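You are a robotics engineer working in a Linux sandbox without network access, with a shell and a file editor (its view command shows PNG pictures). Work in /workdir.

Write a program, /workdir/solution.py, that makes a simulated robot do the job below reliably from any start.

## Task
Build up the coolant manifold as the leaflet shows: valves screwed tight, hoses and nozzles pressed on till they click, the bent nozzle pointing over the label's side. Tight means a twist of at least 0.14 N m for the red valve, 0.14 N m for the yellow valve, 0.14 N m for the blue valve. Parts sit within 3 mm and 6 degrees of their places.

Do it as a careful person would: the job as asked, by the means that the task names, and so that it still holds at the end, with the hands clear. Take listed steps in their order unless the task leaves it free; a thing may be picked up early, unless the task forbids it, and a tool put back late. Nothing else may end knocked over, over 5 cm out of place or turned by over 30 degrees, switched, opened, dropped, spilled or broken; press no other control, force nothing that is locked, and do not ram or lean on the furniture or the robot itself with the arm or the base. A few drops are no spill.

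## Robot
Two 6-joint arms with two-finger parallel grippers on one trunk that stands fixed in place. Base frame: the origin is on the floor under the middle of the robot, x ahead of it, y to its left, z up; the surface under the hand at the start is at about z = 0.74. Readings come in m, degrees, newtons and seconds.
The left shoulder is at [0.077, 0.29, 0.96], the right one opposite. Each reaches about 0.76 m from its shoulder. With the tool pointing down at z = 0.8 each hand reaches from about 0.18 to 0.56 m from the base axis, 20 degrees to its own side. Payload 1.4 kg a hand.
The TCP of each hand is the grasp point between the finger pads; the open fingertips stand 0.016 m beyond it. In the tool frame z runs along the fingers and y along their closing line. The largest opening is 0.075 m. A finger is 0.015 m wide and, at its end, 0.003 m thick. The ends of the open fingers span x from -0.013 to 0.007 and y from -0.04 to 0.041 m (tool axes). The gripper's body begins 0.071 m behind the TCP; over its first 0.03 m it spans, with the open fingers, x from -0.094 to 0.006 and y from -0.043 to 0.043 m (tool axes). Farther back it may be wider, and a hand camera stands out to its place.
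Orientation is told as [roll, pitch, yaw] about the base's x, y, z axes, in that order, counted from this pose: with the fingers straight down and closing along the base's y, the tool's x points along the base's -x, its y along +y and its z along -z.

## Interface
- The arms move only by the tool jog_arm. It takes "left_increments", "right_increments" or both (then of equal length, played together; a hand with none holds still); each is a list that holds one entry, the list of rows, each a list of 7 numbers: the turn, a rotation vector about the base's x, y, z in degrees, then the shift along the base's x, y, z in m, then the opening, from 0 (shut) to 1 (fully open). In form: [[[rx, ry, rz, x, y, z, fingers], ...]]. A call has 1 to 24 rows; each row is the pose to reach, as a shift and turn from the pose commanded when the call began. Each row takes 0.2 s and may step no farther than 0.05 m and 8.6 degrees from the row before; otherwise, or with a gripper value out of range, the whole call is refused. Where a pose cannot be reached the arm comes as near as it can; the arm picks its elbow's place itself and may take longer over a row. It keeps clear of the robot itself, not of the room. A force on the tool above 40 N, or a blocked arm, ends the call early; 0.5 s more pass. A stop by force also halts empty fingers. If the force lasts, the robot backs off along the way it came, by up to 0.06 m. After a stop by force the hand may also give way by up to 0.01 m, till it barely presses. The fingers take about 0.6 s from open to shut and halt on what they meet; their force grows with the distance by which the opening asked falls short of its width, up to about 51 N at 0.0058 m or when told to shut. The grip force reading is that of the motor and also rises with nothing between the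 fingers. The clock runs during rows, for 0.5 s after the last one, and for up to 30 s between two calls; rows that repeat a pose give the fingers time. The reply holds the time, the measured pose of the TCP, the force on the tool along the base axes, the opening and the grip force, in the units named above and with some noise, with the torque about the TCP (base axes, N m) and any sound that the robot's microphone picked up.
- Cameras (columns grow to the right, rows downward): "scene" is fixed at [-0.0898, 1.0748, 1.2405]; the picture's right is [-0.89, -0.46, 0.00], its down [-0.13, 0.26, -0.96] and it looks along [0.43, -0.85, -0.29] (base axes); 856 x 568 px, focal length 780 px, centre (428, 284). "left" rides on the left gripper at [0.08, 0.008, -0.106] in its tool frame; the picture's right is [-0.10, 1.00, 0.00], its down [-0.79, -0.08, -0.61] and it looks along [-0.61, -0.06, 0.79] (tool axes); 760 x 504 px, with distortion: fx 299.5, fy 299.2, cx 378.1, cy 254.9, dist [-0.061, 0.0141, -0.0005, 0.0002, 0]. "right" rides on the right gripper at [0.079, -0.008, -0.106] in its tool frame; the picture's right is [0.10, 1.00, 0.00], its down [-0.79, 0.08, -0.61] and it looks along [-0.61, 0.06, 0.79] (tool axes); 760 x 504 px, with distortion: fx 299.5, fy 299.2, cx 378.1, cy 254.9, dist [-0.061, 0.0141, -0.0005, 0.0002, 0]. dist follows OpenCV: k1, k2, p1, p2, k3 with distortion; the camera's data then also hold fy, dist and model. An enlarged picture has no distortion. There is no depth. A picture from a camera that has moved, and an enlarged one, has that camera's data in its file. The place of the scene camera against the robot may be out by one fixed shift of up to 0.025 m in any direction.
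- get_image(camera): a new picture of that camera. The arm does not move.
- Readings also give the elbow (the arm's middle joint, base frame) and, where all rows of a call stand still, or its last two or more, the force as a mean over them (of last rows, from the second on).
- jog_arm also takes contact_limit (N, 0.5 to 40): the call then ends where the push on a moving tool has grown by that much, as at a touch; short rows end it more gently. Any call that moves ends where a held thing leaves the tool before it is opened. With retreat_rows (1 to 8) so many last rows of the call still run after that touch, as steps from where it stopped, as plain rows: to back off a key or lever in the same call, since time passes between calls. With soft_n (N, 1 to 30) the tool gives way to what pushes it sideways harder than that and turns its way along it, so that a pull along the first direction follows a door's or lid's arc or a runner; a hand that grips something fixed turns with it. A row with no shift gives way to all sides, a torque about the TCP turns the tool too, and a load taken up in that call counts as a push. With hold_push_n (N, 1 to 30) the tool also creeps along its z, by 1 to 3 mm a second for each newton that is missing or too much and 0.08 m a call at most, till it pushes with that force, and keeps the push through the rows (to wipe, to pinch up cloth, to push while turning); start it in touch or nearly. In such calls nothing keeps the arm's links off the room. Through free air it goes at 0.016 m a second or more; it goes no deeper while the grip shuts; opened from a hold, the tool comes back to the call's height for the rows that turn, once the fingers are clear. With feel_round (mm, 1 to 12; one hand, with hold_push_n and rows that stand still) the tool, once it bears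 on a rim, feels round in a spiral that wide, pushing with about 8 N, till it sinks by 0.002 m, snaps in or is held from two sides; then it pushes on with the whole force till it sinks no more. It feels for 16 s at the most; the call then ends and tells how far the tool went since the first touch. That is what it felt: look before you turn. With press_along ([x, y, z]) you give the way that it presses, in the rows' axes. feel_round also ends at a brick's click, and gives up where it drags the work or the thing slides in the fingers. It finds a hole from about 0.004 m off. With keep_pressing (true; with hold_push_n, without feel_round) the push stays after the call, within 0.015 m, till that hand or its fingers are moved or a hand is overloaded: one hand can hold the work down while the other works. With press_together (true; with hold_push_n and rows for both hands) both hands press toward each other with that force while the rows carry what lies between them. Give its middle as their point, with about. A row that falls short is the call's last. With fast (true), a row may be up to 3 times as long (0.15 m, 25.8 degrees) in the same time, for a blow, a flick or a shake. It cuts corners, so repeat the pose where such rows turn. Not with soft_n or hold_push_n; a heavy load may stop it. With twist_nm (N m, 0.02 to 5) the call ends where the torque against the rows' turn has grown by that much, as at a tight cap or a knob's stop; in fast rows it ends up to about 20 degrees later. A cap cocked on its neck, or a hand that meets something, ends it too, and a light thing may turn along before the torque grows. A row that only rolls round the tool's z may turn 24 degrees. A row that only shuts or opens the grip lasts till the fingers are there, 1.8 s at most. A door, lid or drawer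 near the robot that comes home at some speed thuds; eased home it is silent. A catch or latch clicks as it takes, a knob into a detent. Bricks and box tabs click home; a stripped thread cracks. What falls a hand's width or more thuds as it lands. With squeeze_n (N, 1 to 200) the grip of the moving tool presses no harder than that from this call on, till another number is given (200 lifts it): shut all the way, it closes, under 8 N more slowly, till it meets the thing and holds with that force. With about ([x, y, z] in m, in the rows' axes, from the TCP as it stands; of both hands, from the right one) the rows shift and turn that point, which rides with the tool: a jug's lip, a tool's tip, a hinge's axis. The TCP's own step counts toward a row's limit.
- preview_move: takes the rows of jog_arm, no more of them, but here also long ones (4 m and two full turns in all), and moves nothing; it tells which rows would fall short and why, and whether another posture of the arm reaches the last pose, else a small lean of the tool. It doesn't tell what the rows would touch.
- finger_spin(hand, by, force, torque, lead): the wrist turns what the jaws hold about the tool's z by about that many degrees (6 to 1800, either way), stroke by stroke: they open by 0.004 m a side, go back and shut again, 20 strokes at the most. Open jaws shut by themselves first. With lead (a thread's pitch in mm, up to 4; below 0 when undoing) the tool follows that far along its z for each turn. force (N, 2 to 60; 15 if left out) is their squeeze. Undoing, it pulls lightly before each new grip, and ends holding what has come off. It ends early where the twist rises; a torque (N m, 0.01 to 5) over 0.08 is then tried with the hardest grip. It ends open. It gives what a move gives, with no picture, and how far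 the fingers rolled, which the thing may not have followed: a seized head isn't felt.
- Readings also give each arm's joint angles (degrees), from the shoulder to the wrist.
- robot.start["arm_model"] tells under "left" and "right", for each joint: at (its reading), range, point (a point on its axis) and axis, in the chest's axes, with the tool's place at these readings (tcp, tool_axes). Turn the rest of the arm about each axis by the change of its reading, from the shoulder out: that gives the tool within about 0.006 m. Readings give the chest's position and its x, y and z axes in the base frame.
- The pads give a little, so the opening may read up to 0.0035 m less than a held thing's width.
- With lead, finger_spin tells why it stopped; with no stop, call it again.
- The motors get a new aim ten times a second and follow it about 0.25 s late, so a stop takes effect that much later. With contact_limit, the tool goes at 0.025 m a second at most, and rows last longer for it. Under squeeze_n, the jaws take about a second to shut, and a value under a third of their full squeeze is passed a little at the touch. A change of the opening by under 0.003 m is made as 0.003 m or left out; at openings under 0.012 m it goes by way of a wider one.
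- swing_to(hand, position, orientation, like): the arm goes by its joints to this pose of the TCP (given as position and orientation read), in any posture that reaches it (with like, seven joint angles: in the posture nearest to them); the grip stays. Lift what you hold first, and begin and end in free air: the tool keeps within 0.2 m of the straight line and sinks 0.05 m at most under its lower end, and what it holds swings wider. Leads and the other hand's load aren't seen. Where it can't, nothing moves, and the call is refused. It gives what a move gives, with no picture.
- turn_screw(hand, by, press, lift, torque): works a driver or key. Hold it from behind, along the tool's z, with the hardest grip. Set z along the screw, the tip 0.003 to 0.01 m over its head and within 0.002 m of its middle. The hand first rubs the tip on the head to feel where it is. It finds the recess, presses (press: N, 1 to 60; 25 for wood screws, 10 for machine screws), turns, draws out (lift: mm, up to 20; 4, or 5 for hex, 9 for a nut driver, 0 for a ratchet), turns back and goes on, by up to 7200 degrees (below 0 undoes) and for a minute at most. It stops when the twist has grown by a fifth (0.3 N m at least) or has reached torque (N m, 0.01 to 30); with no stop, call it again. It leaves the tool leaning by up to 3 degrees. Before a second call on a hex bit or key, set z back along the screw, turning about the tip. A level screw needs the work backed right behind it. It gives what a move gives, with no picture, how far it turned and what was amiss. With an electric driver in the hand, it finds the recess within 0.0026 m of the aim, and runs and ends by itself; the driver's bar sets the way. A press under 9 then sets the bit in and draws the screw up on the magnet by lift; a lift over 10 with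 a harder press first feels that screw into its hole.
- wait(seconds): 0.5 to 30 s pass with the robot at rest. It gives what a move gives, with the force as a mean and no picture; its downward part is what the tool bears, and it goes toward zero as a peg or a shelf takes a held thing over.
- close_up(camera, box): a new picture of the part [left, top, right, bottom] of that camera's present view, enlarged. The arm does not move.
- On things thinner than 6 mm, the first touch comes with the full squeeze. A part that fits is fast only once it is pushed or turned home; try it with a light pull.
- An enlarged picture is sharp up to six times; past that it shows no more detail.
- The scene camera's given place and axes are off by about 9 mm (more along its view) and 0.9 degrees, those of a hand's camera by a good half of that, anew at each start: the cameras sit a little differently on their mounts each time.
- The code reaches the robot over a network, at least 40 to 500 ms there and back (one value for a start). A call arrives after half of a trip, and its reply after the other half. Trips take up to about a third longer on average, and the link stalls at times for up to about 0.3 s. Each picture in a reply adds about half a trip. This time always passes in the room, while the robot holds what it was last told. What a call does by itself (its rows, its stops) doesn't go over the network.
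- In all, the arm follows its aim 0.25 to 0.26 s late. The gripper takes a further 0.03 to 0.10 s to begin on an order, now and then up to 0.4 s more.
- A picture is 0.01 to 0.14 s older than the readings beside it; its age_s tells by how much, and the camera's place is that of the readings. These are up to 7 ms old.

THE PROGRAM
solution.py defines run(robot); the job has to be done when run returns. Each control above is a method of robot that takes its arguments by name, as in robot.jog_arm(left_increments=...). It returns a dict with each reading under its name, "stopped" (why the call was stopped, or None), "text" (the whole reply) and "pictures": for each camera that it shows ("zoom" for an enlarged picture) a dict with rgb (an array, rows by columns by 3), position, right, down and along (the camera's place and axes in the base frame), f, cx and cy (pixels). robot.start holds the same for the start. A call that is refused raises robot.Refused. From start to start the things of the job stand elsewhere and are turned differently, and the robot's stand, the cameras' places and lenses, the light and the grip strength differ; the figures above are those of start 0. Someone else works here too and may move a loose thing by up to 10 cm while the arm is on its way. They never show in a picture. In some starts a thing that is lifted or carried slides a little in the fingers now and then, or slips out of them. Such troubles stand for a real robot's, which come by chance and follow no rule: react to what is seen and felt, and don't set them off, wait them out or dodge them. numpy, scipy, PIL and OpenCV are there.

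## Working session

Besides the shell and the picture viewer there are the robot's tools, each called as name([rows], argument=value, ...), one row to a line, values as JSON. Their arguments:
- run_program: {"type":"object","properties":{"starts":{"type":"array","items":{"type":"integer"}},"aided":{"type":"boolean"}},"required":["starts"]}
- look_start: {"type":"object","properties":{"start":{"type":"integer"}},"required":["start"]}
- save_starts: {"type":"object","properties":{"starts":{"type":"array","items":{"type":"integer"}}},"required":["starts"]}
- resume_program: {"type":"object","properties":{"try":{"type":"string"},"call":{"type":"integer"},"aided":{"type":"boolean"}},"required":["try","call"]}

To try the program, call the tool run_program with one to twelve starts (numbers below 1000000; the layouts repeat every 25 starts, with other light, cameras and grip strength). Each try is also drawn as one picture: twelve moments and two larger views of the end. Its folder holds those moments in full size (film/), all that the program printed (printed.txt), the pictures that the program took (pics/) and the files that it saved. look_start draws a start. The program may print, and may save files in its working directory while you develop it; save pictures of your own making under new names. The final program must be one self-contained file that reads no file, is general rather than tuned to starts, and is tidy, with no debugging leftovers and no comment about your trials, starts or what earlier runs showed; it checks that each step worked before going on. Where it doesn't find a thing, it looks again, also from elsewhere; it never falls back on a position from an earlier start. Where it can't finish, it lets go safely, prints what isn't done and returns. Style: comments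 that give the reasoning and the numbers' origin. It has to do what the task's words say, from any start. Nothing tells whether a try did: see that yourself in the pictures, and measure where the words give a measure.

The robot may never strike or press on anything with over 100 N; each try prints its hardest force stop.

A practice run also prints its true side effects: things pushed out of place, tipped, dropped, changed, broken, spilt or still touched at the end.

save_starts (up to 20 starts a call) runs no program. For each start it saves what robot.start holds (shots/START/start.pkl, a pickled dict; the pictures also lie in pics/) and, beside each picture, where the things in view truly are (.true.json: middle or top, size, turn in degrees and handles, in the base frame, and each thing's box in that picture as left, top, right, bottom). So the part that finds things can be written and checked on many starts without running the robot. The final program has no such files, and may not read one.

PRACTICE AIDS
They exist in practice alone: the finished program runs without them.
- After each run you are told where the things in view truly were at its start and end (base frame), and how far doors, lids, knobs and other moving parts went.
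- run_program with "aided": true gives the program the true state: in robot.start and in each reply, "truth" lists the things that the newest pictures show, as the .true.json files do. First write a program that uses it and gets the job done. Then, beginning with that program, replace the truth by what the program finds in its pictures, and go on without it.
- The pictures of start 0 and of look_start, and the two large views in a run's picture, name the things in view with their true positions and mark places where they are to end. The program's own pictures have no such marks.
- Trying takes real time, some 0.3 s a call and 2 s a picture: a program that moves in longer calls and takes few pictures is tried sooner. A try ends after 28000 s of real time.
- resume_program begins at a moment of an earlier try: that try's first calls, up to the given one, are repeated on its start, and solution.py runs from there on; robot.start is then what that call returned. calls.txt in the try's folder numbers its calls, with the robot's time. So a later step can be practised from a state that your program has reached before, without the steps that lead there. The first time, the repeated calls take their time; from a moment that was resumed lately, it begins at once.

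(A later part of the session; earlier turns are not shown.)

```bash
cd /workdir/dev; cat core.py; cat dbg.py y1.py
```

```text
from shapes import *
import itertools
#BEGIN
BAND = np.array([0.37, 0.42, 0.45, 1.15, 1.15, 0.9])
DRAG = np.array([0, 0.15, 0.125, 0, 0, 0])
BIAS = np.array([0, -0.025, -0.035, 0, -0.15, 0])
STIFFNESS = np.radians([80, 80, 80, 10, 10, 10])
SUBSETS = np.array(list(itertools.product((0, 1), repeat=6)), float)
PARK = np.array([35.0, 0.0, 100.0, 70.0, 0.0, 0.0])
APEX = np.array([0.0047, 0.0025, 0.016])


def rows_between(T0, poses):
    return np.concatenate([rotvec(poses[:, :3, :3] @ T0[:3, :3].T), poses[:, :3, 3] - T0[:3, 3]], 1)


def subdivide(hand, qs, step, turn):
    out = [qs[0]]
    for a, b in zip(qs[:-1], qs[1:]):
        n = 1
        while True:
            Q = a + np.linspace(0, 1, n + 1)[:, None] * (b - a)
            P = fk(hand, Q)[0]
            over = max(np.linalg.norm(np.diff(P[:, :3, 3], axis=0), axis=1).max() / step,
                       np.linalg.norm(rotvec(P[1:, :3, :3] @ np.swapaxes(P[:-1, :3, :3], 1, 2)), axis=1).max() / turn)
            if over < 1:
                break
            n = max(n + 1, int(n * over))
        out += list(Q[1:])
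    return np.array(out)


def between(T0, T1, step=0.01, turn=3.0):
    """Poses along the straight way from T0 to T1, without T0."""
    spin, shift = rotvec(T1[:3, :3] @ T0[:3, :3].T), T1[:3, 3] - T0[:3, 3]
    n = int(np.ceil(max(1, np.linalg.norm(shift) / step, np.linalg.norm(spin) / turn)))
    k = np.arange(1, n + 1)[:, None] / n
    return pose(rot(spin * k) @ T0[:3, :3], T0[:3, 3] + shift * k)


def camera_pose(data):
    u, _, v = np.linalg.svd(np.array([data['right'], data['down'], data['along']]).T)
    return pose(u @ v, data['position'])


class View(Picture):
    """A picture of a hand's camera, with the arm's state when it was taken."""

    def __init__(self, arm, data):
        super().__init__(data, arm.cast)
        self.arm, self.gap, self.way = arm, arm.gap, arm.way
        self.read = ik(arm.hand, camera_pose(data) @ inv(arm.read_mount))[0]

    @property
    def tool(self):
        return true_tool(self.arm.hand, true_joints(self.read, self.way, self.arm.errors), self.arm.errors)

    @property
    def camera(self):
        return self.tool @ self.arm.mount

    @property
    def hidden(self):
        return silhouette(self, gripper(self.gap, 2.0 if self.arm.tips is not None else 5.0), inv(self.arm.mount))

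    def onto(self, uv, z):
        """Where the rays through these pixels meet the level z."""
        C = self.camera
        d = self.ray(uv) @ C[:3, :3].T
        return C[:3, 3] + d * ((z - C[2, 3]) / np.minimum(d[..., 2], -0.02))[..., None]


ERROR_SPREAD = np.array([1.2, 1.2, 1.2, 4, 2, 3] + [0.6] * 3 + [4, 4, 6] + [18, 4, 8])
MASSES = (0.6, 1.0, 0.4, 0.9)
SAG = np.array([0, 0.06, 0.04, 0.2, 0.16, 0])
SLACK = np.array([0, 0, 0, 0.09, 0.13, 0])
PLAY = 0.09


def jacobian(q):
    """Axes and places of the six joints, and the places of the four links' weights."""
    T, elbow, wrist = fk('left', q)
    a = np.radians(q)
    out = np.stack([np.cos(a[..., 0]), np.sin(a[..., 0]), 0 * a[..., 0]], -1)
    across, pitch = np.cross(UP, out), a[..., 1:4].sum(-1, keepdims=True)
    shoulder = np.array([0.06, 0.3, 0.96]) + 0.02 * out
    hand, centre = (T[..., :3, 3] + T[..., :3, :3] @ p for p in (WRIST_IN_TOOL, [-0.035, 0, -0.1]))
    axes = np.stack([UP + 0 * out, across, across, across, np.cos(pitch) * out - np.sin(pitch) * UP, T[..., :3, 2]], -2)
    places = np.stack([shoulder - 0.02 * out, shoulder, elbow, wrist, hand, hand], -2) - T[..., None, :3, 3]
    weights = np.stack([(shoulder + elbow) / 2, (elbow + wrist) / 2, (wrist + hand) / 2, centre], -2) - T[..., None, :3, 3]
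    return axes, places, weights


def gravity(q):
    """The torque (N m) of the links' weight about each joint."""
    axes, places, weights = jacobian(q)
    arms = np.cross(weights[..., None, :, :] - places[..., None, :], -UP)
    carried = np.arange(4) >= np.array([0, 0, 1, 2, 3, 3])[:, None]
    return 9.81 * (np.einsum('...jkc,...jc->...jk', arms, axes) * carried * MASSES).sum(-1)


def yielding(q, lever):
    """For a newton pressed down at this offset from the TCP: the joints' give in degrees, and that point's in mm."""
    axes, places, _ = jacobian(q)
    torque = -np.cross(axes, lever[..., None, :] - places) @ UP
    return torque / STIFFNESS, 1000 * np.radians(torque ** 2 / STIFFNESS).sum(-1)


def true_joints(read, way, errors):
    load = gravity(read)
    return read + errors[:6] + SAG * (load - [0, 4, 3, 0.5, 0, 0]) + SLACK * np.tanh(load / 0.1) - PLAY * way


def true_tool(hand, q, errors):
    return shifted(fk(hand, q)[0], errors[12:] / 1000)


def true_mount(read_mount, errors):
    return read_mount @ pose(rot(errors[6:9]), errors[9:12] / 1000)


class Arm:
    def __init__(self, robot, hand, latest, both):
        self.robot, self.hand, self.latest, self.both = robot, hand, latest, both
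        first = robot.start['pictures'][hand]
        self.read_mount = inv(read_pose(robot.start, hand)) @ camera_pose(first)
        self.cast = colour_cast(first['rgb'])
        self.lens = Picture(first, self.cast)
        self.errors, self.tips = np.zeros(15), None
        self.opening, self.command, self.anchored, self.clicked = 1.0, self.read, False, False
        self.load = self.hold = None
        self.band, self.bias = BAND.copy(), np.zeros(6)

    def call(self, name, **arguments):
        """A stop, or a row out of reach, changes the commanded poses, which are then known only roughly."""
        reply = getattr(self.robot, name)(**arguments)
        self.latest.update(reply)
        self.clicked |= any(sound in str(reply.get('heard')) for sound in ('snap', 'click'))
        if reply['stopped'] or 'out of reach' in reply['text']:
            note('STOP', reply['stopped'] or 'out of reach', self.read.round())
            for arm in self.both:
                arm.command, arm.anchored = arm.read, False
        return reply

    @property
    def read(self):
        return ik(self.hand, read_pose(self.latest, self.hand))[0]

    @property
    def q(self):
        return true_joints(self.read, self.way, self.errors)

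    def friction(self, q):
        """The middle and the half width of the band within which the command moves without moving the joint."""
        load = gravity(q)
        return self.bias + BIAS * load, self.band + DRAG * np.abs(load)

    @property
    def way(self):
        read = self.read
        middle, band = self.friction(read)
        return np.clip((self.command - read - middle) / band, -1, 1)

    @property
    def tool(self):
        return self.fk(self.q)

    def fk(self, q):
        return true_tool(self.hand, q, self.errors)

    def ik(self, T):
        q, margin = ik(self.hand, shifted(T, -self.errors[12:] / 1000))
        read = q - self.errors[:6]
        return q, np.minimum(margin, np.minimum(read - LIMITS[:, 0], LIMITS[:, 1] - read).min(-1))

    @property
    def mount(self):
        return true_mount(self.read_mount, self.errors)

    @property
    def gap(self):
        return self.latest[self.hand + '_finger_gap']

    @property
    def force(self):
        return np.array(self.latest[self.hand + '_force'])

    def anchor(self):
        """Rows count from the last command. Where that is in doubt, swing to the present pose, which is given outright."""
        if not self.anchored:
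            q = self.read + self.friction(self.read)[0]
            T = fk(self.hand, q)[0]
            angles = Rotation.from_matrix(T[:3, :3] @ DOWN).as_euler('xyz', degrees=True)
            try:
                if not self.call('swing_to', hand=self.hand, position=T[:3, 3].tolist(), orientation=angles.tolist(),
                                 like=list(self.latest[self.hand + '_joint angles']))['stopped']:
                    self.command, self.anchored = q, True
            except self.robot.Refused as refusal:
                note('swing refused', refusal)

    def play(self, commands, step=0.045, turn=8.2, first=0, hold=0, **options):
        """Send a path of joint commands as rows; first and hold are rows that stand still before and after it.
        Returns whether all rows ran as told."""
        self.anchor()
        commands = np.clip(commands, LIMITS[:, 0] + 0.5, LIMITS[:, 1] - 0.5)
        path = subdivide(self.hand, [self.command] + list(commands), step, turn)
        path = np.concatenate([path[:1]] * first + [path] + [path[-1:]] * hold)
        poses = fk(self.hand, path)[0]
        for k in range(0, len(poses) - 1, 24):
            rows = [[*map(float, row), float(self.opening)] for row in rows_between(poses[k], poses[k + 1:k + 25])]
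            self.command = path[k + len(rows)]
            reply = self.call('jog_arm', **{self.hand + '_increments': [rows]}, **options)
            lag(self, path[k + len(rows)], reply)
            if reply['stopped'] or 'out of reach' in reply['text']:
                return False
        return True

    def follow(self, qs, **options):
        """Take the true joints through these angles; each command leads by the friction that it has to overcome."""
        self.anchor()
        start, read, way = self.q, self.read, self.way
        at, lead, commands = start, self.command - read, []
        for q in qs:
            moves = np.abs(q - at) > 0.03
            wanted = np.where(moves, np.sign(q - at), way)
            middle, band = self.friction(q)
            anew = moves & ((wanted * way < 0.6) | (np.abs(q - start) > 3) | (np.abs(lead - middle) > 2 * band))
            lead, at, way = np.where(anew, middle + wanted * band, lead), np.where(moves, q, at), wanted
            commands.append(at - (true_joints(at - self.errors[:6], way, self.errors) - at + self.errors[:6]) + lead)
        done = self.play(commands, **options)
        miss = self.command - self.read - middle - way * band
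        if done and self.anchored and options.get('hold') and np.abs(miss).max() < 1.2:
            miss = miss * (moves & (np.abs(at - start) > 1))
            self.bias, self.band = self.bias + 0.15 * miss, np.clip(self.band + 0.15 * way * miss, 0.4 * BAND, 1.8 * BAND)
        return done

    def line(self, T, step=0.02, turn=5.0, **options):
        return self.follow(self.ik(between(self.tool, T, step, turn))[0], **options)

    def nearest(self, T, point=np.zeros(3), give=0.05):
        """Joint angles that bring this point of the tool to where T has it. A joint that has to turn back lands
        0.22 degrees off, one that goes on 0.07, so joints stay still where a small turn of the tool does as well
        (a turn counts as the way it makes at a lever of give)."""
        q, tool = self.q, self.tool
        axes, places, _ = jacobian(q)
        J = np.radians(np.c_[np.cross(axes, tool[:3, :3] @ point - places), give * axes]).T
        exact = self.ik(T)[0] - q
        moves = (np.linalg.pinv(J * SUBSETS[:, None]) @ (J @ exact)) * SUBSETS
        scatter = np.where(np.sign(moves) * self.way > 0.6, 0.07, 0.22) * SUBSETS
        cost = (((moves - exact) @ J.T) ** 2).sum(1) + scatter ** 2 @ (J ** 2).sum(0)
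        return q + moves[cost.argmin()]

    def miss(self, T, point=np.zeros(3)):
        return apply(self.tool, point) - apply(T, point)

    def settle(self, T, point=np.zeros(3), tolerance=0.0008, tries=4, **options):
        """Go the short way to T, and on till the readings agree."""
        for _ in range(tries):
            q = self.nearest(T, point)
            turned = np.linalg.norm(departure(T, self.tool)[:3])
            if np.linalg.norm(self.miss(T, point)) < tolerance and turned < 0.03 or np.abs(q - self.q).max() < 0.03:
                break
            steps = 1 + int(np.linalg.norm(self.miss(T, point)) / 0.012)
            self.follow(np.linspace(self.q, q, steps + 1)[1:], hold=2, **options)

    def bearing(self, T, point):
        """A function that gives the command under which this point of the tool, held at T, presses down with a force."""
        q = self.ik(T)[0]
        per_newton = yielding(q, T[:3, :3] @ point)[0]
        middle, band = self.friction(q)
        rest = q - (self.q - self.read) + middle
        return lambda force: rest + np.sign(per_newton * force) * band * np.minimum(1, np.abs(per_newton) / 0.1) + per_newton * force

    def relax(self):
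        """Take back whatever the command presses with, so that the hand stays put when it lets go."""
        self.play([self.read + self.friction(self.read)[0]])

    def twist(self, point):
        """The torque that the tool meets about the vertical through this point."""
        return (np.array(self.latest[self.hand + '_torque']) + np.cross(self.tool[:3, 3] - point, self.force))[2]

    def grip(self, gap, rows=1, **options):
        self.opening = min(1.0, gap / 0.075)
        self.anchor()
        return self.play([self.command] * rows, **options)

    def look(self, points=None, border=0.01):
        """The whole picture, or an enlargement of the part of it that holds these points."""
        if points is None:
            return View(self, self.robot.get_image(camera=self.hand)['pictures'][self.hand])
        P = apply(inv(self.tool @ self.mount), points)
        depth = np.maximum(P[:, 2:], 0.02)
        uv, room = P[:, :2] / depth * self.lens.f + self.lens.centre, border / depth * self.lens.f
        low, high = (uv - room).min(0), (uv + room).max(0)
        half = self.lens.size / 2 * np.clip(((high - low) / self.lens.size).max(), 1 / 6, 1)
        middle = np.clip((low + high) / 2, half, self.lens.size - half)
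        box = [int(v) for v in np.r_[middle - half, middle + half]]
        return View(self, self.robot.close_up(camera=self.hand, box=box)['pictures']['zoom'])
#BEGIN
import os, sys, io, traceback
np.set_printoptions(precision=2, suppress=True, linewidth=200)
OUT = open('out.txt', 'w'); STATE = dict(n=0, t=0.0, pics=0)
def note(*a):
    print('[%d %.0fs]' % (STATE['n'], STATE['t']), *a, file=OUT); OUT.flush()
def show(tag, view, items, hidden=None):
    img = view.rgb.astype('u1').copy()
    if hidden is not None:
        img[cv2.morphologyEx(hidden, cv2.MORPH_GRADIENT, np.ones((2, 2), 'u1')) > 0] = (255, 255, 255)
    for body, X in items: overlay(view, body, X, hidden, img)
    cv2.putText(img, '%d %s' % (STATE['n'], tag), (8, 24), 0, 0.8, (255, 255, 0), 2)
    cv2.imwrite('v%03d_%s.jpg' % (STATE['n'], tag), img[..., ::-1])
    pickle.dump(dict(hand=view.arm.hand, gap=view.gap, way=view.way, read=view.read, jpg=cv2.imencode('.jpg', view.rgb.astype('u1'), [cv2.IMWRITE_JPEG_QUALITY, 97])[1], f=view.f, centre=view.centre, dist=view.dist,
                     items=[X for _, X in items], errors=view.arm.errors), open('d%03d_%s.pkl' % (STATE['n'], tag), 'wb'))
def lag(arm, command, reply):
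    d = departure(fk(arm.hand, arm.read)[0], fk(arm.hand, command)[0])
    print(STATE['n'], arm.hand, round(1000 * np.linalg.norm(d[3:]), 1), round(np.degrees(np.linalg.norm(d[:3])), 1), int(bool(reply['stopped'])), *(command - arm.read).round(2), *arm.read.round(1), file=LAGS); LAGS.flush()
LAGS = open('lags.txt', 'w')
class Rec:
    def __init__(s, robot): s.robot, s.start, s.Refused = robot, robot.start, robot.Refused; s.log = open('replies.txt', 'w')
    def __getattr__(s, name):
        f = getattr(s.robot, name)
        def g(**k):
            r = f(**k)
            if name != 'preview_move': STATE['n'] += 1
            STATE['t'] = r.get('time', STATE['t'])
            print('###', STATE['n'], name, {a: b for a, b in k.items() if 'increments' not in a}, '\n', r.get('text'), file=s.log); s.log.flush()
            return r
        return g
class P(pickle.Pickler):
    def persistent_id(s, o):
        if isinstance(o, Kind): return ('kind', KINDS.index(o))
        if isinstance(o, np.ndarray) and o.ndim == 3 and o.shape == (320, 560, 4) and os.path.exists('votes.npy') and STATE.get('votes') == float(o.sum()): return ('votes', os.path.abspath('votes.npy'))
        if isinstance(o, Rec): return ('robot', 0)
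        if isinstance(o, np.ndarray) and o.ndim == 3 and o.size > 300000 and o.shape[2] != 4: return ('none', 0)
def checkpoint(job, name, **extra):
    import gzip
    if not os.path.exists('votes.npy'): np.save('votes.npy', job.world.clutter.votes); STATE['votes'] = float(job.world.clutter.votes.sum())
    d, job.world.clutter.distances = job.world.clutter.distances, None
    with gzip.open('ck_%s.pkl' % name, 'wb', 1) as f:
        P(f).dump(dict(state=dict(STATE), job=job.__dict__, **extra))
    job.world.clutter.distances = d
def restore(cls, robot, path):
    class U(pickle.Unpickler):
        def persistent_load(s, i): return KINDS[i[1]] if i[0] == 'kind' else robot if i[0] == 'robot' else np.load(os.path.dirname(path) + '/votes.npy') if i[0] == 'votes' else None
        def find_class(s, m, n): return globals()[n] if n in globals() and not m.startswith(('numpy', 'builtins')) else super().find_class(m, n)
    import gzip
    d = U(gzip.open(path, 'rb')).load(); STATE.update(d.pop('state'))
    job = cls.__new__(cls); job.__dict__.update(d.pop('job'))
    job.world.clutter.distances = None; job.world.clutter.grid = Clutter().grid
    return job, d
import types
_m = types.ModuleType('devsol'); sys.modules['devsol'] = _m
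for _n, _c in list(globals().items()):
    if isinstance(_c, type) and _c.__module__ == __name__: _c.__module__ = 'devsol'; setattr(_m, _n, _c)
def run(robot):
    try: go(Rec(robot))
    except Exception: note(traceback.format_exc())
def go(robot):
    J=Job(robot); J.survey(); checkpoint(J,'%03d'%STATE['n'])
    try: J.build()
    finally:
        for a in J.arms: J.park(a)
```

```bash
cd /workdir/dev; cat hands.py
```

```text
from job import *
#BEGIN
class Hands(Eyes):
    """The single steps of the work."""

    def pick(self, kind, plan):
        """Take a loose part by the grasp that plan gives, which is chosen anew after each close look at the part."""
        choice = plan(self.world, self.arms, kind)
        arm = choice.arm
        for looks in range(4):
            T = self.world.loose[kind]
            tool = T @ choice.G
            over = shifted(tool, max(0.045, apply(T, kind.points)[:, 2].max() + 0.02 - lowest_corner(tool, choice.gap)) * UP)
            off = departure(arm.tool, over)
            if looks and np.linalg.norm(off[3:]) < 0.02 and np.linalg.norm(off[:3]) < 0.25:
                break
            arm.opening = min(1.0, (choice.gap + 0.025) / 0.075)
            self.travel(arm, arm.ik(over)[0], hold=3)
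            self.sight(arm, kind)
            choice = plan(self.world, [arm], kind, arm.tool)
            if not choice:
                raise Trouble('the %s lies otherwise than it seemed to' % kind.name)
        else:
            raise Trouble('no steady grasp was found on the %s' % kind.name)
        note('pick', kind.name, arm.hand, 'cost', round(choice.cost, 1), 'gap', choice.gap, 'slant', round(np.degrees(np.arcsin(tool[2, 1]))), 'lean', round(np.degrees(np.arccos(-choice.G[2, 2]))), 'q', arm.ik(tool)[0].round())
        arm.opening, way = choice.gap / 0.075, way_in(tool)
        start = max(0.022, (over[2, 3] - tool[2, 3]) - 0.025)
        for height, tolerance, tries in ((start, 0.002, 3), (0.008, 0.003, 1), (0.0, 0.0013, 2)):
            arm.settle(shifted(tool, height * way), tolerance=tolerance, tries=tries)
            note('  down', np.round(1000 * arm.miss(shifted(tool, height * way)), 1), self.latest['stopped'] or '', arm.force)
        arm.grip(0.0, rows=3, squeeze_n=200)
        note('  shut', arm.gap, choice.width, np.round(1000 * arm.miss(tool), 1), arm.force)
        hold = inv(arm.tool) @ T
        hold[1, 3] -= apply(hold, choice.G[2, 3] * UP)[1]
        if arm.gap < 0.003:
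            arm.grip(choice.gap)
            arm.line(over)
            raise Trouble('the fingers missed the %s' % kind.name)
        arm.load, arm.hold = kind, hold
        del self.world.loose[kind]
        arm.line(shifted(arm.tool, 0.06 * UP), step=0.012, hold=2)
        self.check_load(arm)
        return arm

    def lay_aside(self, arm):
        """Lay the held part on a free place before the manifold, turned so that it can be taken for fitting."""
        kind = arm.load
        T = plan_laying(self.world, self.arms, arm, kind, arm.hold)
        if T is None:
            raise Trouble('there is no room to lay the %s down' % kind.name)
        tool = T @ inv(arm.hold)
        note('lay', kind.name, 1000 * apply(T, kind.middle), 'heading', round(np.degrees(np.arctan2(T[1, 2], T[0, 2]))), 'q', arm.ik(tool)[0].round())
        self.travel(arm, arm.ik(shifted(tool, 0.035 * UP))[0], hold=1)
        for height in (0.012, 0.005, 0.001):
            arm.settle(shifted(tool, height * UP), tolerance=0.001, tries=1)
        note('  laid', np.round(1000 * arm.miss(tool), 1), arm.force)
        arm.relax()
        self.check_load(arm)
        self.note_place(kind, arm.tool @ arm.hold)
        arm.load = None
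        arm.grip(arm.gap + 0.007, rows=2)
        arm.opening = min(1.0, (arm.gap + 0.010) / 0.075)
        arm.line(shifted(arm.tool, 0.045 * way_in(arm.tool)), step=0.012)

    def put(self, arm):
        """Set the held part into its port or onto its ball, see that it has gone in, and let it stand there."""
        kind = arm.load
        self.feel(arm, arm.look(apply(arm.tool @ arm.hold, kind.points), 0.008))
        cost, turn = fitting(self.world, arm, kind, inv(arm.hold)[None])
        note('put', kind.name, cost, turn)
        if not np.isfinite(cost[0]):
            raise Trouble('the %s cannot be fitted as it is held' % kind.name)
        M, seat = self.world.manifold, seat_of(kind) @ about_z(turn[0])
        mouth, rest = (THREAD, 0.005) if kind.family == 'valve' else (SOCKET, 0.001)

        def goal(height):
            return shifted(M @ seat @ inv(arm.hold), height * UP)

        def go(height, **options):
            arm.settle(goal(height), arm.hold[:3, 3], **options)
            self.check_load(arm)
            note('  at %.0f' % (1000 * height), 1000 * error(), arm.force, 'click' * arm.clicked)

        def error():
            return (arm.tool @ arm.hold - M @ seat)[:3, 3]

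        self.travel(arm, arm.ik(goal(mouth + 0.028))[0], hold=1)
        go(mouth + 0.012, tolerance=0.003, tries=2)
        M = self.aim(arm, M)
        for _ in range(6):
            go(mouth + 0.004, tolerance=0.001, tries=3)
            M = self.aim(arm, M)
            for _ in range(3):
                go(mouth + 0.0015, tolerance=0.0009, tries=2)
                if np.linalg.norm(error()[:2]) < 0.0012:
                    break
            for height in np.linspace(mouth, rest - 0.002, 3 if kind.family == 'valve' else 4)[1:]:
                go(height, tolerance=0.0005, tries=1)
            for force in (2, 4):
                if error()[2] > rest + 0.0015:
                    press = arm.bearing(goal(rest), arm.hold[:3, 3])
                    arm.play([press(force)] * 2 + [press(0.5)], hold=1)
                    note('  nudged', force, 1000 * error(), arm.force, 'click' * arm.clicked)
            M = self.aim(arm, M, apart=False)
            off = error()
            note('  in?', 1000 * off)
            if off[2] < rest + 0.0025 and np.linalg.norm(off[:2]) < 0.005:
                return self.let_stand(arm)
            if off[2] < mouth - 0.001:
                # It has jammed part way, and the mouth's chamfer has led it to the middle: so that is where to aim.
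                arm.hold = inv(arm.tool) @ shifted(arm.tool @ arm.hold, -np.clip(off, -0.003, 0.003) * [1, 1, 0])
            arm.line(shifted(arm.tool, (mouth + 0.005 - off[2]) * UP), hold=1)
        arm.line(shifted(arm.tool, 0.03 * UP))
        raise Trouble('the %s does not go onto its seat' % kind.name)

    def let_stand(self, arm):
        """Let go of a part that stands on its seat but is not fast yet."""
        kind, turn = arm.load, turn_of(inv(self.world.manifold) @ arm.tool @ arm.hold)
        self.world.placed[kind] = resting(kind, turn)
        self.last_seen[kind], arm.load = apply(arm.tool @ arm.hold, kind.middle), None
        arm.relax()
        arm.grip(TOP_GAP, rows=2)

    def withdraw(self, arm):
        arm.line(shifted(arm.tool, 0.055 * way_out(arm.tool)), step=0.012)

    def straddle(self, arm, kind, G, M):
        """Bring the open fingers round a standing part, to the grasp G; the part is measured on the way."""
        def goal():
            return M @ shifted(seat_of(kind), (self.world.placed[kind] - seat_of(kind))[2, 3] * UP) @ G

        off = departure(arm.tool, goal())
        if np.linalg.norm(off[3:]) > 0.03 or np.linalg.norm(off[:3]) > 0.6:
            for other in self.arms:
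                if np.linalg.norm((other.tool - goal())[:3, 3]) < 0.05:
                    self.withdraw(other)
            out = way_out(goal()) * (kind.length - G[2, 3] + 0.025)
            arm.opening = WIDE_GAP / 0.075
            self.travel(arm, arm.ik(shifted(goal(), out))[0], hold=3)
            M = self.gauge(arm, kind, M)
            arm.opening = TOP_GAP / 0.075
            arm.settle(shifted(goal(), 0.5 * out), tolerance=0.003, tries=2)
        arm.line(goal(), step=0.01, hold=2)
        return self.gauge(arm, kind, M)

    def nearest_arm(self, kind):
        place = apply(self.world.manifold, seat_of(kind)[:3, 3])
        return min(self.arms, key=lambda arm: np.linalg.norm(arm.tool[:3, 3] - place))

    def screw(self, kind):
        """Turn a valve down stroke by stroke, till the fingers slip on it under a twist well over the one asked for."""
        plan = plan_screwing(self.world, self.arms, kind, self.nearest_arm(kind))
        if not plan:
            raise Trouble('there is no room to turn the %s' % kind.name)
        arm, lean, first, last = plan
        note('screw', kind.name, arm.hand, lean, first, last)
        seat, heading = seat_of(kind), np.clip(turn_of(inv(self.world.manifold) @ arm.tool @ pose(DOWN)), last + 30, first - 30)
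        M = self.straddle(arm, kind, grasp(heading, lean, VALVE_HOLD, across=-0.006), self.world.manifold)
        gauged = heading

        def height():
            return (self.world.placed[kind] - seat)[2, 3]

        def sweep(to, below=0.0, **options):
            """Turn the hand about the valve to this heading; gives the twist that it meets there."""
            nonlocal heading
            headings = np.linspace(heading, to, 2 + int(abs(to - heading) / 7.8))[1:]
            tool = M @ seat @ grasp(headings, lean + 0 * headings, VALVE_HOLD + height() - below + 0 * headings, across=-0.006)
            heading = to if arm.follow(arm.ik(tool)[0], **options) else turn_of(inv(M) @ arm.tool @ pose(DOWN))
            return arm.twist((M @ seat)[:3, 3])

        def stroke(free, squeeze):
            """One stroke, pressing 1.5 mm down so that the thread takes; whether it ended tight. Slipping fingers walk off
            the valve, so within 1.2 mm of home the twist is read every 35 degrees. It has to be high twice running."""
            sweep(first, hold=1)
            arm.opening, high, options = 0.0, 0, dict(first=2, squeeze_n=squeeze)
            while heading > last + 5 and high < 2:
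                leg = min(heading - last, 15 if high else max(35, 360 * (height() - 0.0012) / PITCH))
                twist = sweep(heading - leg, 0.0015, hold=1, **options) - free
                note('  leg', round(leg), round(twist, 2), arm.gap, arm.force, 1000 * (arm.tool - M @ seat @ grasp(heading, lean, VALVE_HOLD + height(), across=-0.006))[:3, 3])
                if arm.gap < 0.012:
                    break
                high, options = high + 1 if twist > TIGHT else 0, {}
                self.world.placed[kind][2, 3] -= np.clip(height(), 0, PITCH * leg / 360)
            arm.grip(VALVE_GAP)
            return high == 2

        free = np.clip(sweep(heading - 25, hold=1), 0, 0.15)
        note('  free', round(free, 2))
        for squeeze in (38, 38, 45, 50, 50):
            tight = any(stroke(free, squeeze) for _ in range(2 + int(height() / PITCH * 360 / (first - last))))
            sweep(gauged, hold=2)
            M = self.gauge(arm, kind, M)
            if tight and height() < 0.0015:
                self.world.built[kind] = seat
                del self.world.placed[kind]
                return self.withdraw(arm)
            self.world.placed[kind][2, 3] = seat[2, 3] + np.clip(height(), 0, 0.006)
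        raise Trouble('the %s does not come tight' % kind.name)

    def press(self, arm, seat):
        """Press the held part down in ever harder pulses till it clicks; then a light pull tells whether it is fast."""
        kind, point, arm.clicked = arm.load, arm.hold[:3, 3], False
        before = apply(arm.tool, point)
        press = arm.bearing(pose(arm.tool[:3, :3], arm.tool[:3, 3] + (seat[:3, 3] - before) * [1, 1, 0]), point)
        for force in (18, 22, 26, 30):
            arm.play([press(force)] * 3 + [press(1)])
            note('  pressed', force, 1000 * (apply(arm.tool, point) - before), arm.force, 'click' * arm.clicked, arm.gap)
            self.check_load(arm)
            if arm.clicked or before[2] - apply(arm.tool, point)[2] > 0.007:
                break
        arm.play([press(0), press(-3), press(-6)], hold=2, step=0.02)
        rise = apply(arm.tool, point)[2] - before[2]
        note('  pulled', round(1000 * rise, 1), arm.force, self.latest['stopped'] or '', arm.gap)
        self.check_load(arm)
        if rise > 0.006:
            self.world.placed.pop(kind, None)
            arm.line(shifted(arm.tool, 0.02 * UP), hold=2)
            raise Trouble('the %s came off at a light pull' % kind.name)
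        arm.play([press(0)], hold=1)
        turn = turn_of(inv(self.world.manifold) @ arm.tool @ arm.hold)
        self.world.placed.pop(kind, None)
        self.world.built[kind], arm.load = seat_of(kind) @ about_z(turn), None
        arm.grip(TOP_GAP, rows=2)
        self.withdraw(arm)

    def press_from_above(self, kind):
        """Take a part that stands loose on its ball from above, turn it to point as it should, and press it home."""
        M, height = self.world.manifold, top_hold(kind)
        for _ in range(6):
            plan = plan_pressing(self.world, self.arms, kind, turn_of(self.world.placed[kind]), self.nearest_arm(kind))
            if not plan:
                break
            arm, lean, start, low, high = plan
            note('above', kind.name, arm.hand, lean, start, low, high)
            M = self.straddle(arm, kind, grasp(start, lean, height, 0.007), M)
            T = self.world.placed[kind]
            needed = 0.0 if kind.round else -off_turn(kind, turn_of(T))
            turn = np.clip(needed, low - start, high - start)
            upright = M @ pose(p=T[:3, 3])
            arm.settle(upright @ grasp(start, lean, height, 0.007), tolerance=0.0012, tries=3)
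            arm.load, arm.hold = kind, inv(arm.tool) @ upright @ about_z(turn_of(T))
            arm.grip(0.0, rows=3, squeeze_n=200)
            note('  shut', arm.gap, 'turn', round(turn, 1), 1000 * arm.miss(upright @ grasp(start, lean, height, 0.007)))
            self.check_load(arm)
            if abs(turn) > 1.5:
                tool = upright @ about_z(np.linspace(0, turn, 2 + int(abs(turn) / 7))[1:]) @ inv(upright) @ arm.tool
                arm.follow(arm.ik(shifted(tool, -0.001 * UP))[0], hold=2)
            if kind.round or abs(needed) < 4:
                return self.press(arm, upright)
            self.let_stand(arm)
        raise Trouble('the %s could not be turned right' % kind.name)


TRIES = 10


class Job(Hands):
    """The order of the work, and what to do when a step fails."""

    def move_aside(self, kind):
        self.lay_aside(self.pick(kind, plan_any))

    def make_room(self, kind, place):
        """Move the loose part that lies nearest to this place, other than this kind."""
        distances = {other: np.linalg.norm(apply(T, other.middle) - place) for other, T in self.world.loose.items() if other is not kind}
        for other in sorted(distances, key=distances.get):
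            if distances[other] < 0.16 and plan_any(self.world, self.arms, other):
                return self.move_aside(other)
        raise Trouble('no hand can get at the %s' % kind.name)

    def pick_early(self):
        """Fetch, while that is still easy, one part that the parts fitted before it would put out of reach."""
        waiting = [kind for kind in KINDS if kind not in self.world.built]
        for n, kind in enumerate(waiting):
            if n and kind in self.world.loose:
                later = self.world.supposing(built={other: seat_of(other) for other in waiting[:n]})
                now, then = plan_any(self.world, self.arms, kind), plan_any(later, self.arms, kind)
                if now and (not then or then.cost > now.cost + 5):
                    note('early', kind.name, now.cost, then and then.cost)
                    self.move_aside(kind)
                    return True
        return False

    def advance(self, kind, tries):
        """One step toward having this part fast, from wherever it is now."""
        world = self.world
        for arm in self.arms:
            if arm.load:
                return self.lay_aside(arm)
        if self.lost:
            return self.search(min(self.lost, key=KINDS.index))
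        if kind in world.placed:
            return self.screw(kind) if kind.family == 'valve' else self.press_from_above(kind)
        if not tries and kind in (VALVES[0], HOSES[0], NOZZLES[0]):
            for _ in range(4):
                if not self.pick_early():
                    break
        direct, other = plan_direct(world, self.arms, kind), plan_any(world, self.arms, kind)
        note('next', kind.name, direct and round(direct.cost, 1), other and round(other.cost, 1))
        if direct and direct.cost < 20 + 8 * tries:
            self.put(self.pick(kind, plan_direct))
        elif not other:
            self.make_room(kind, self.last_seen[kind])
        elif not any(np.isfinite(lean_costs(world, arm, kind, HOLDS[kind.family][0] / 1000)[LEANS > kind.tilt - 40]).any() for arm in self.arms):
            self.make_room(kind, apply(world.manifold, seat_of(kind)[:3, 3]) - [0.08, 0, 0])
        else:
            self.move_aside(kind)

    def build(self):
        for kind in KINDS:
            for tries in range(TRIES):
                if kind in self.world.built:
                    break
                try:
                    self.advance(kind, tries)
                except Trouble as trouble:
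                    print('%s: %s' % (kind.name, trouble))
                    note('TROUBLE', trouble)
                checkpoint(self, '%03d' % STATE['n'])
            if kind not in self.world.built:
                raise Trouble('the %s could not be fitted' % kind.name)
```

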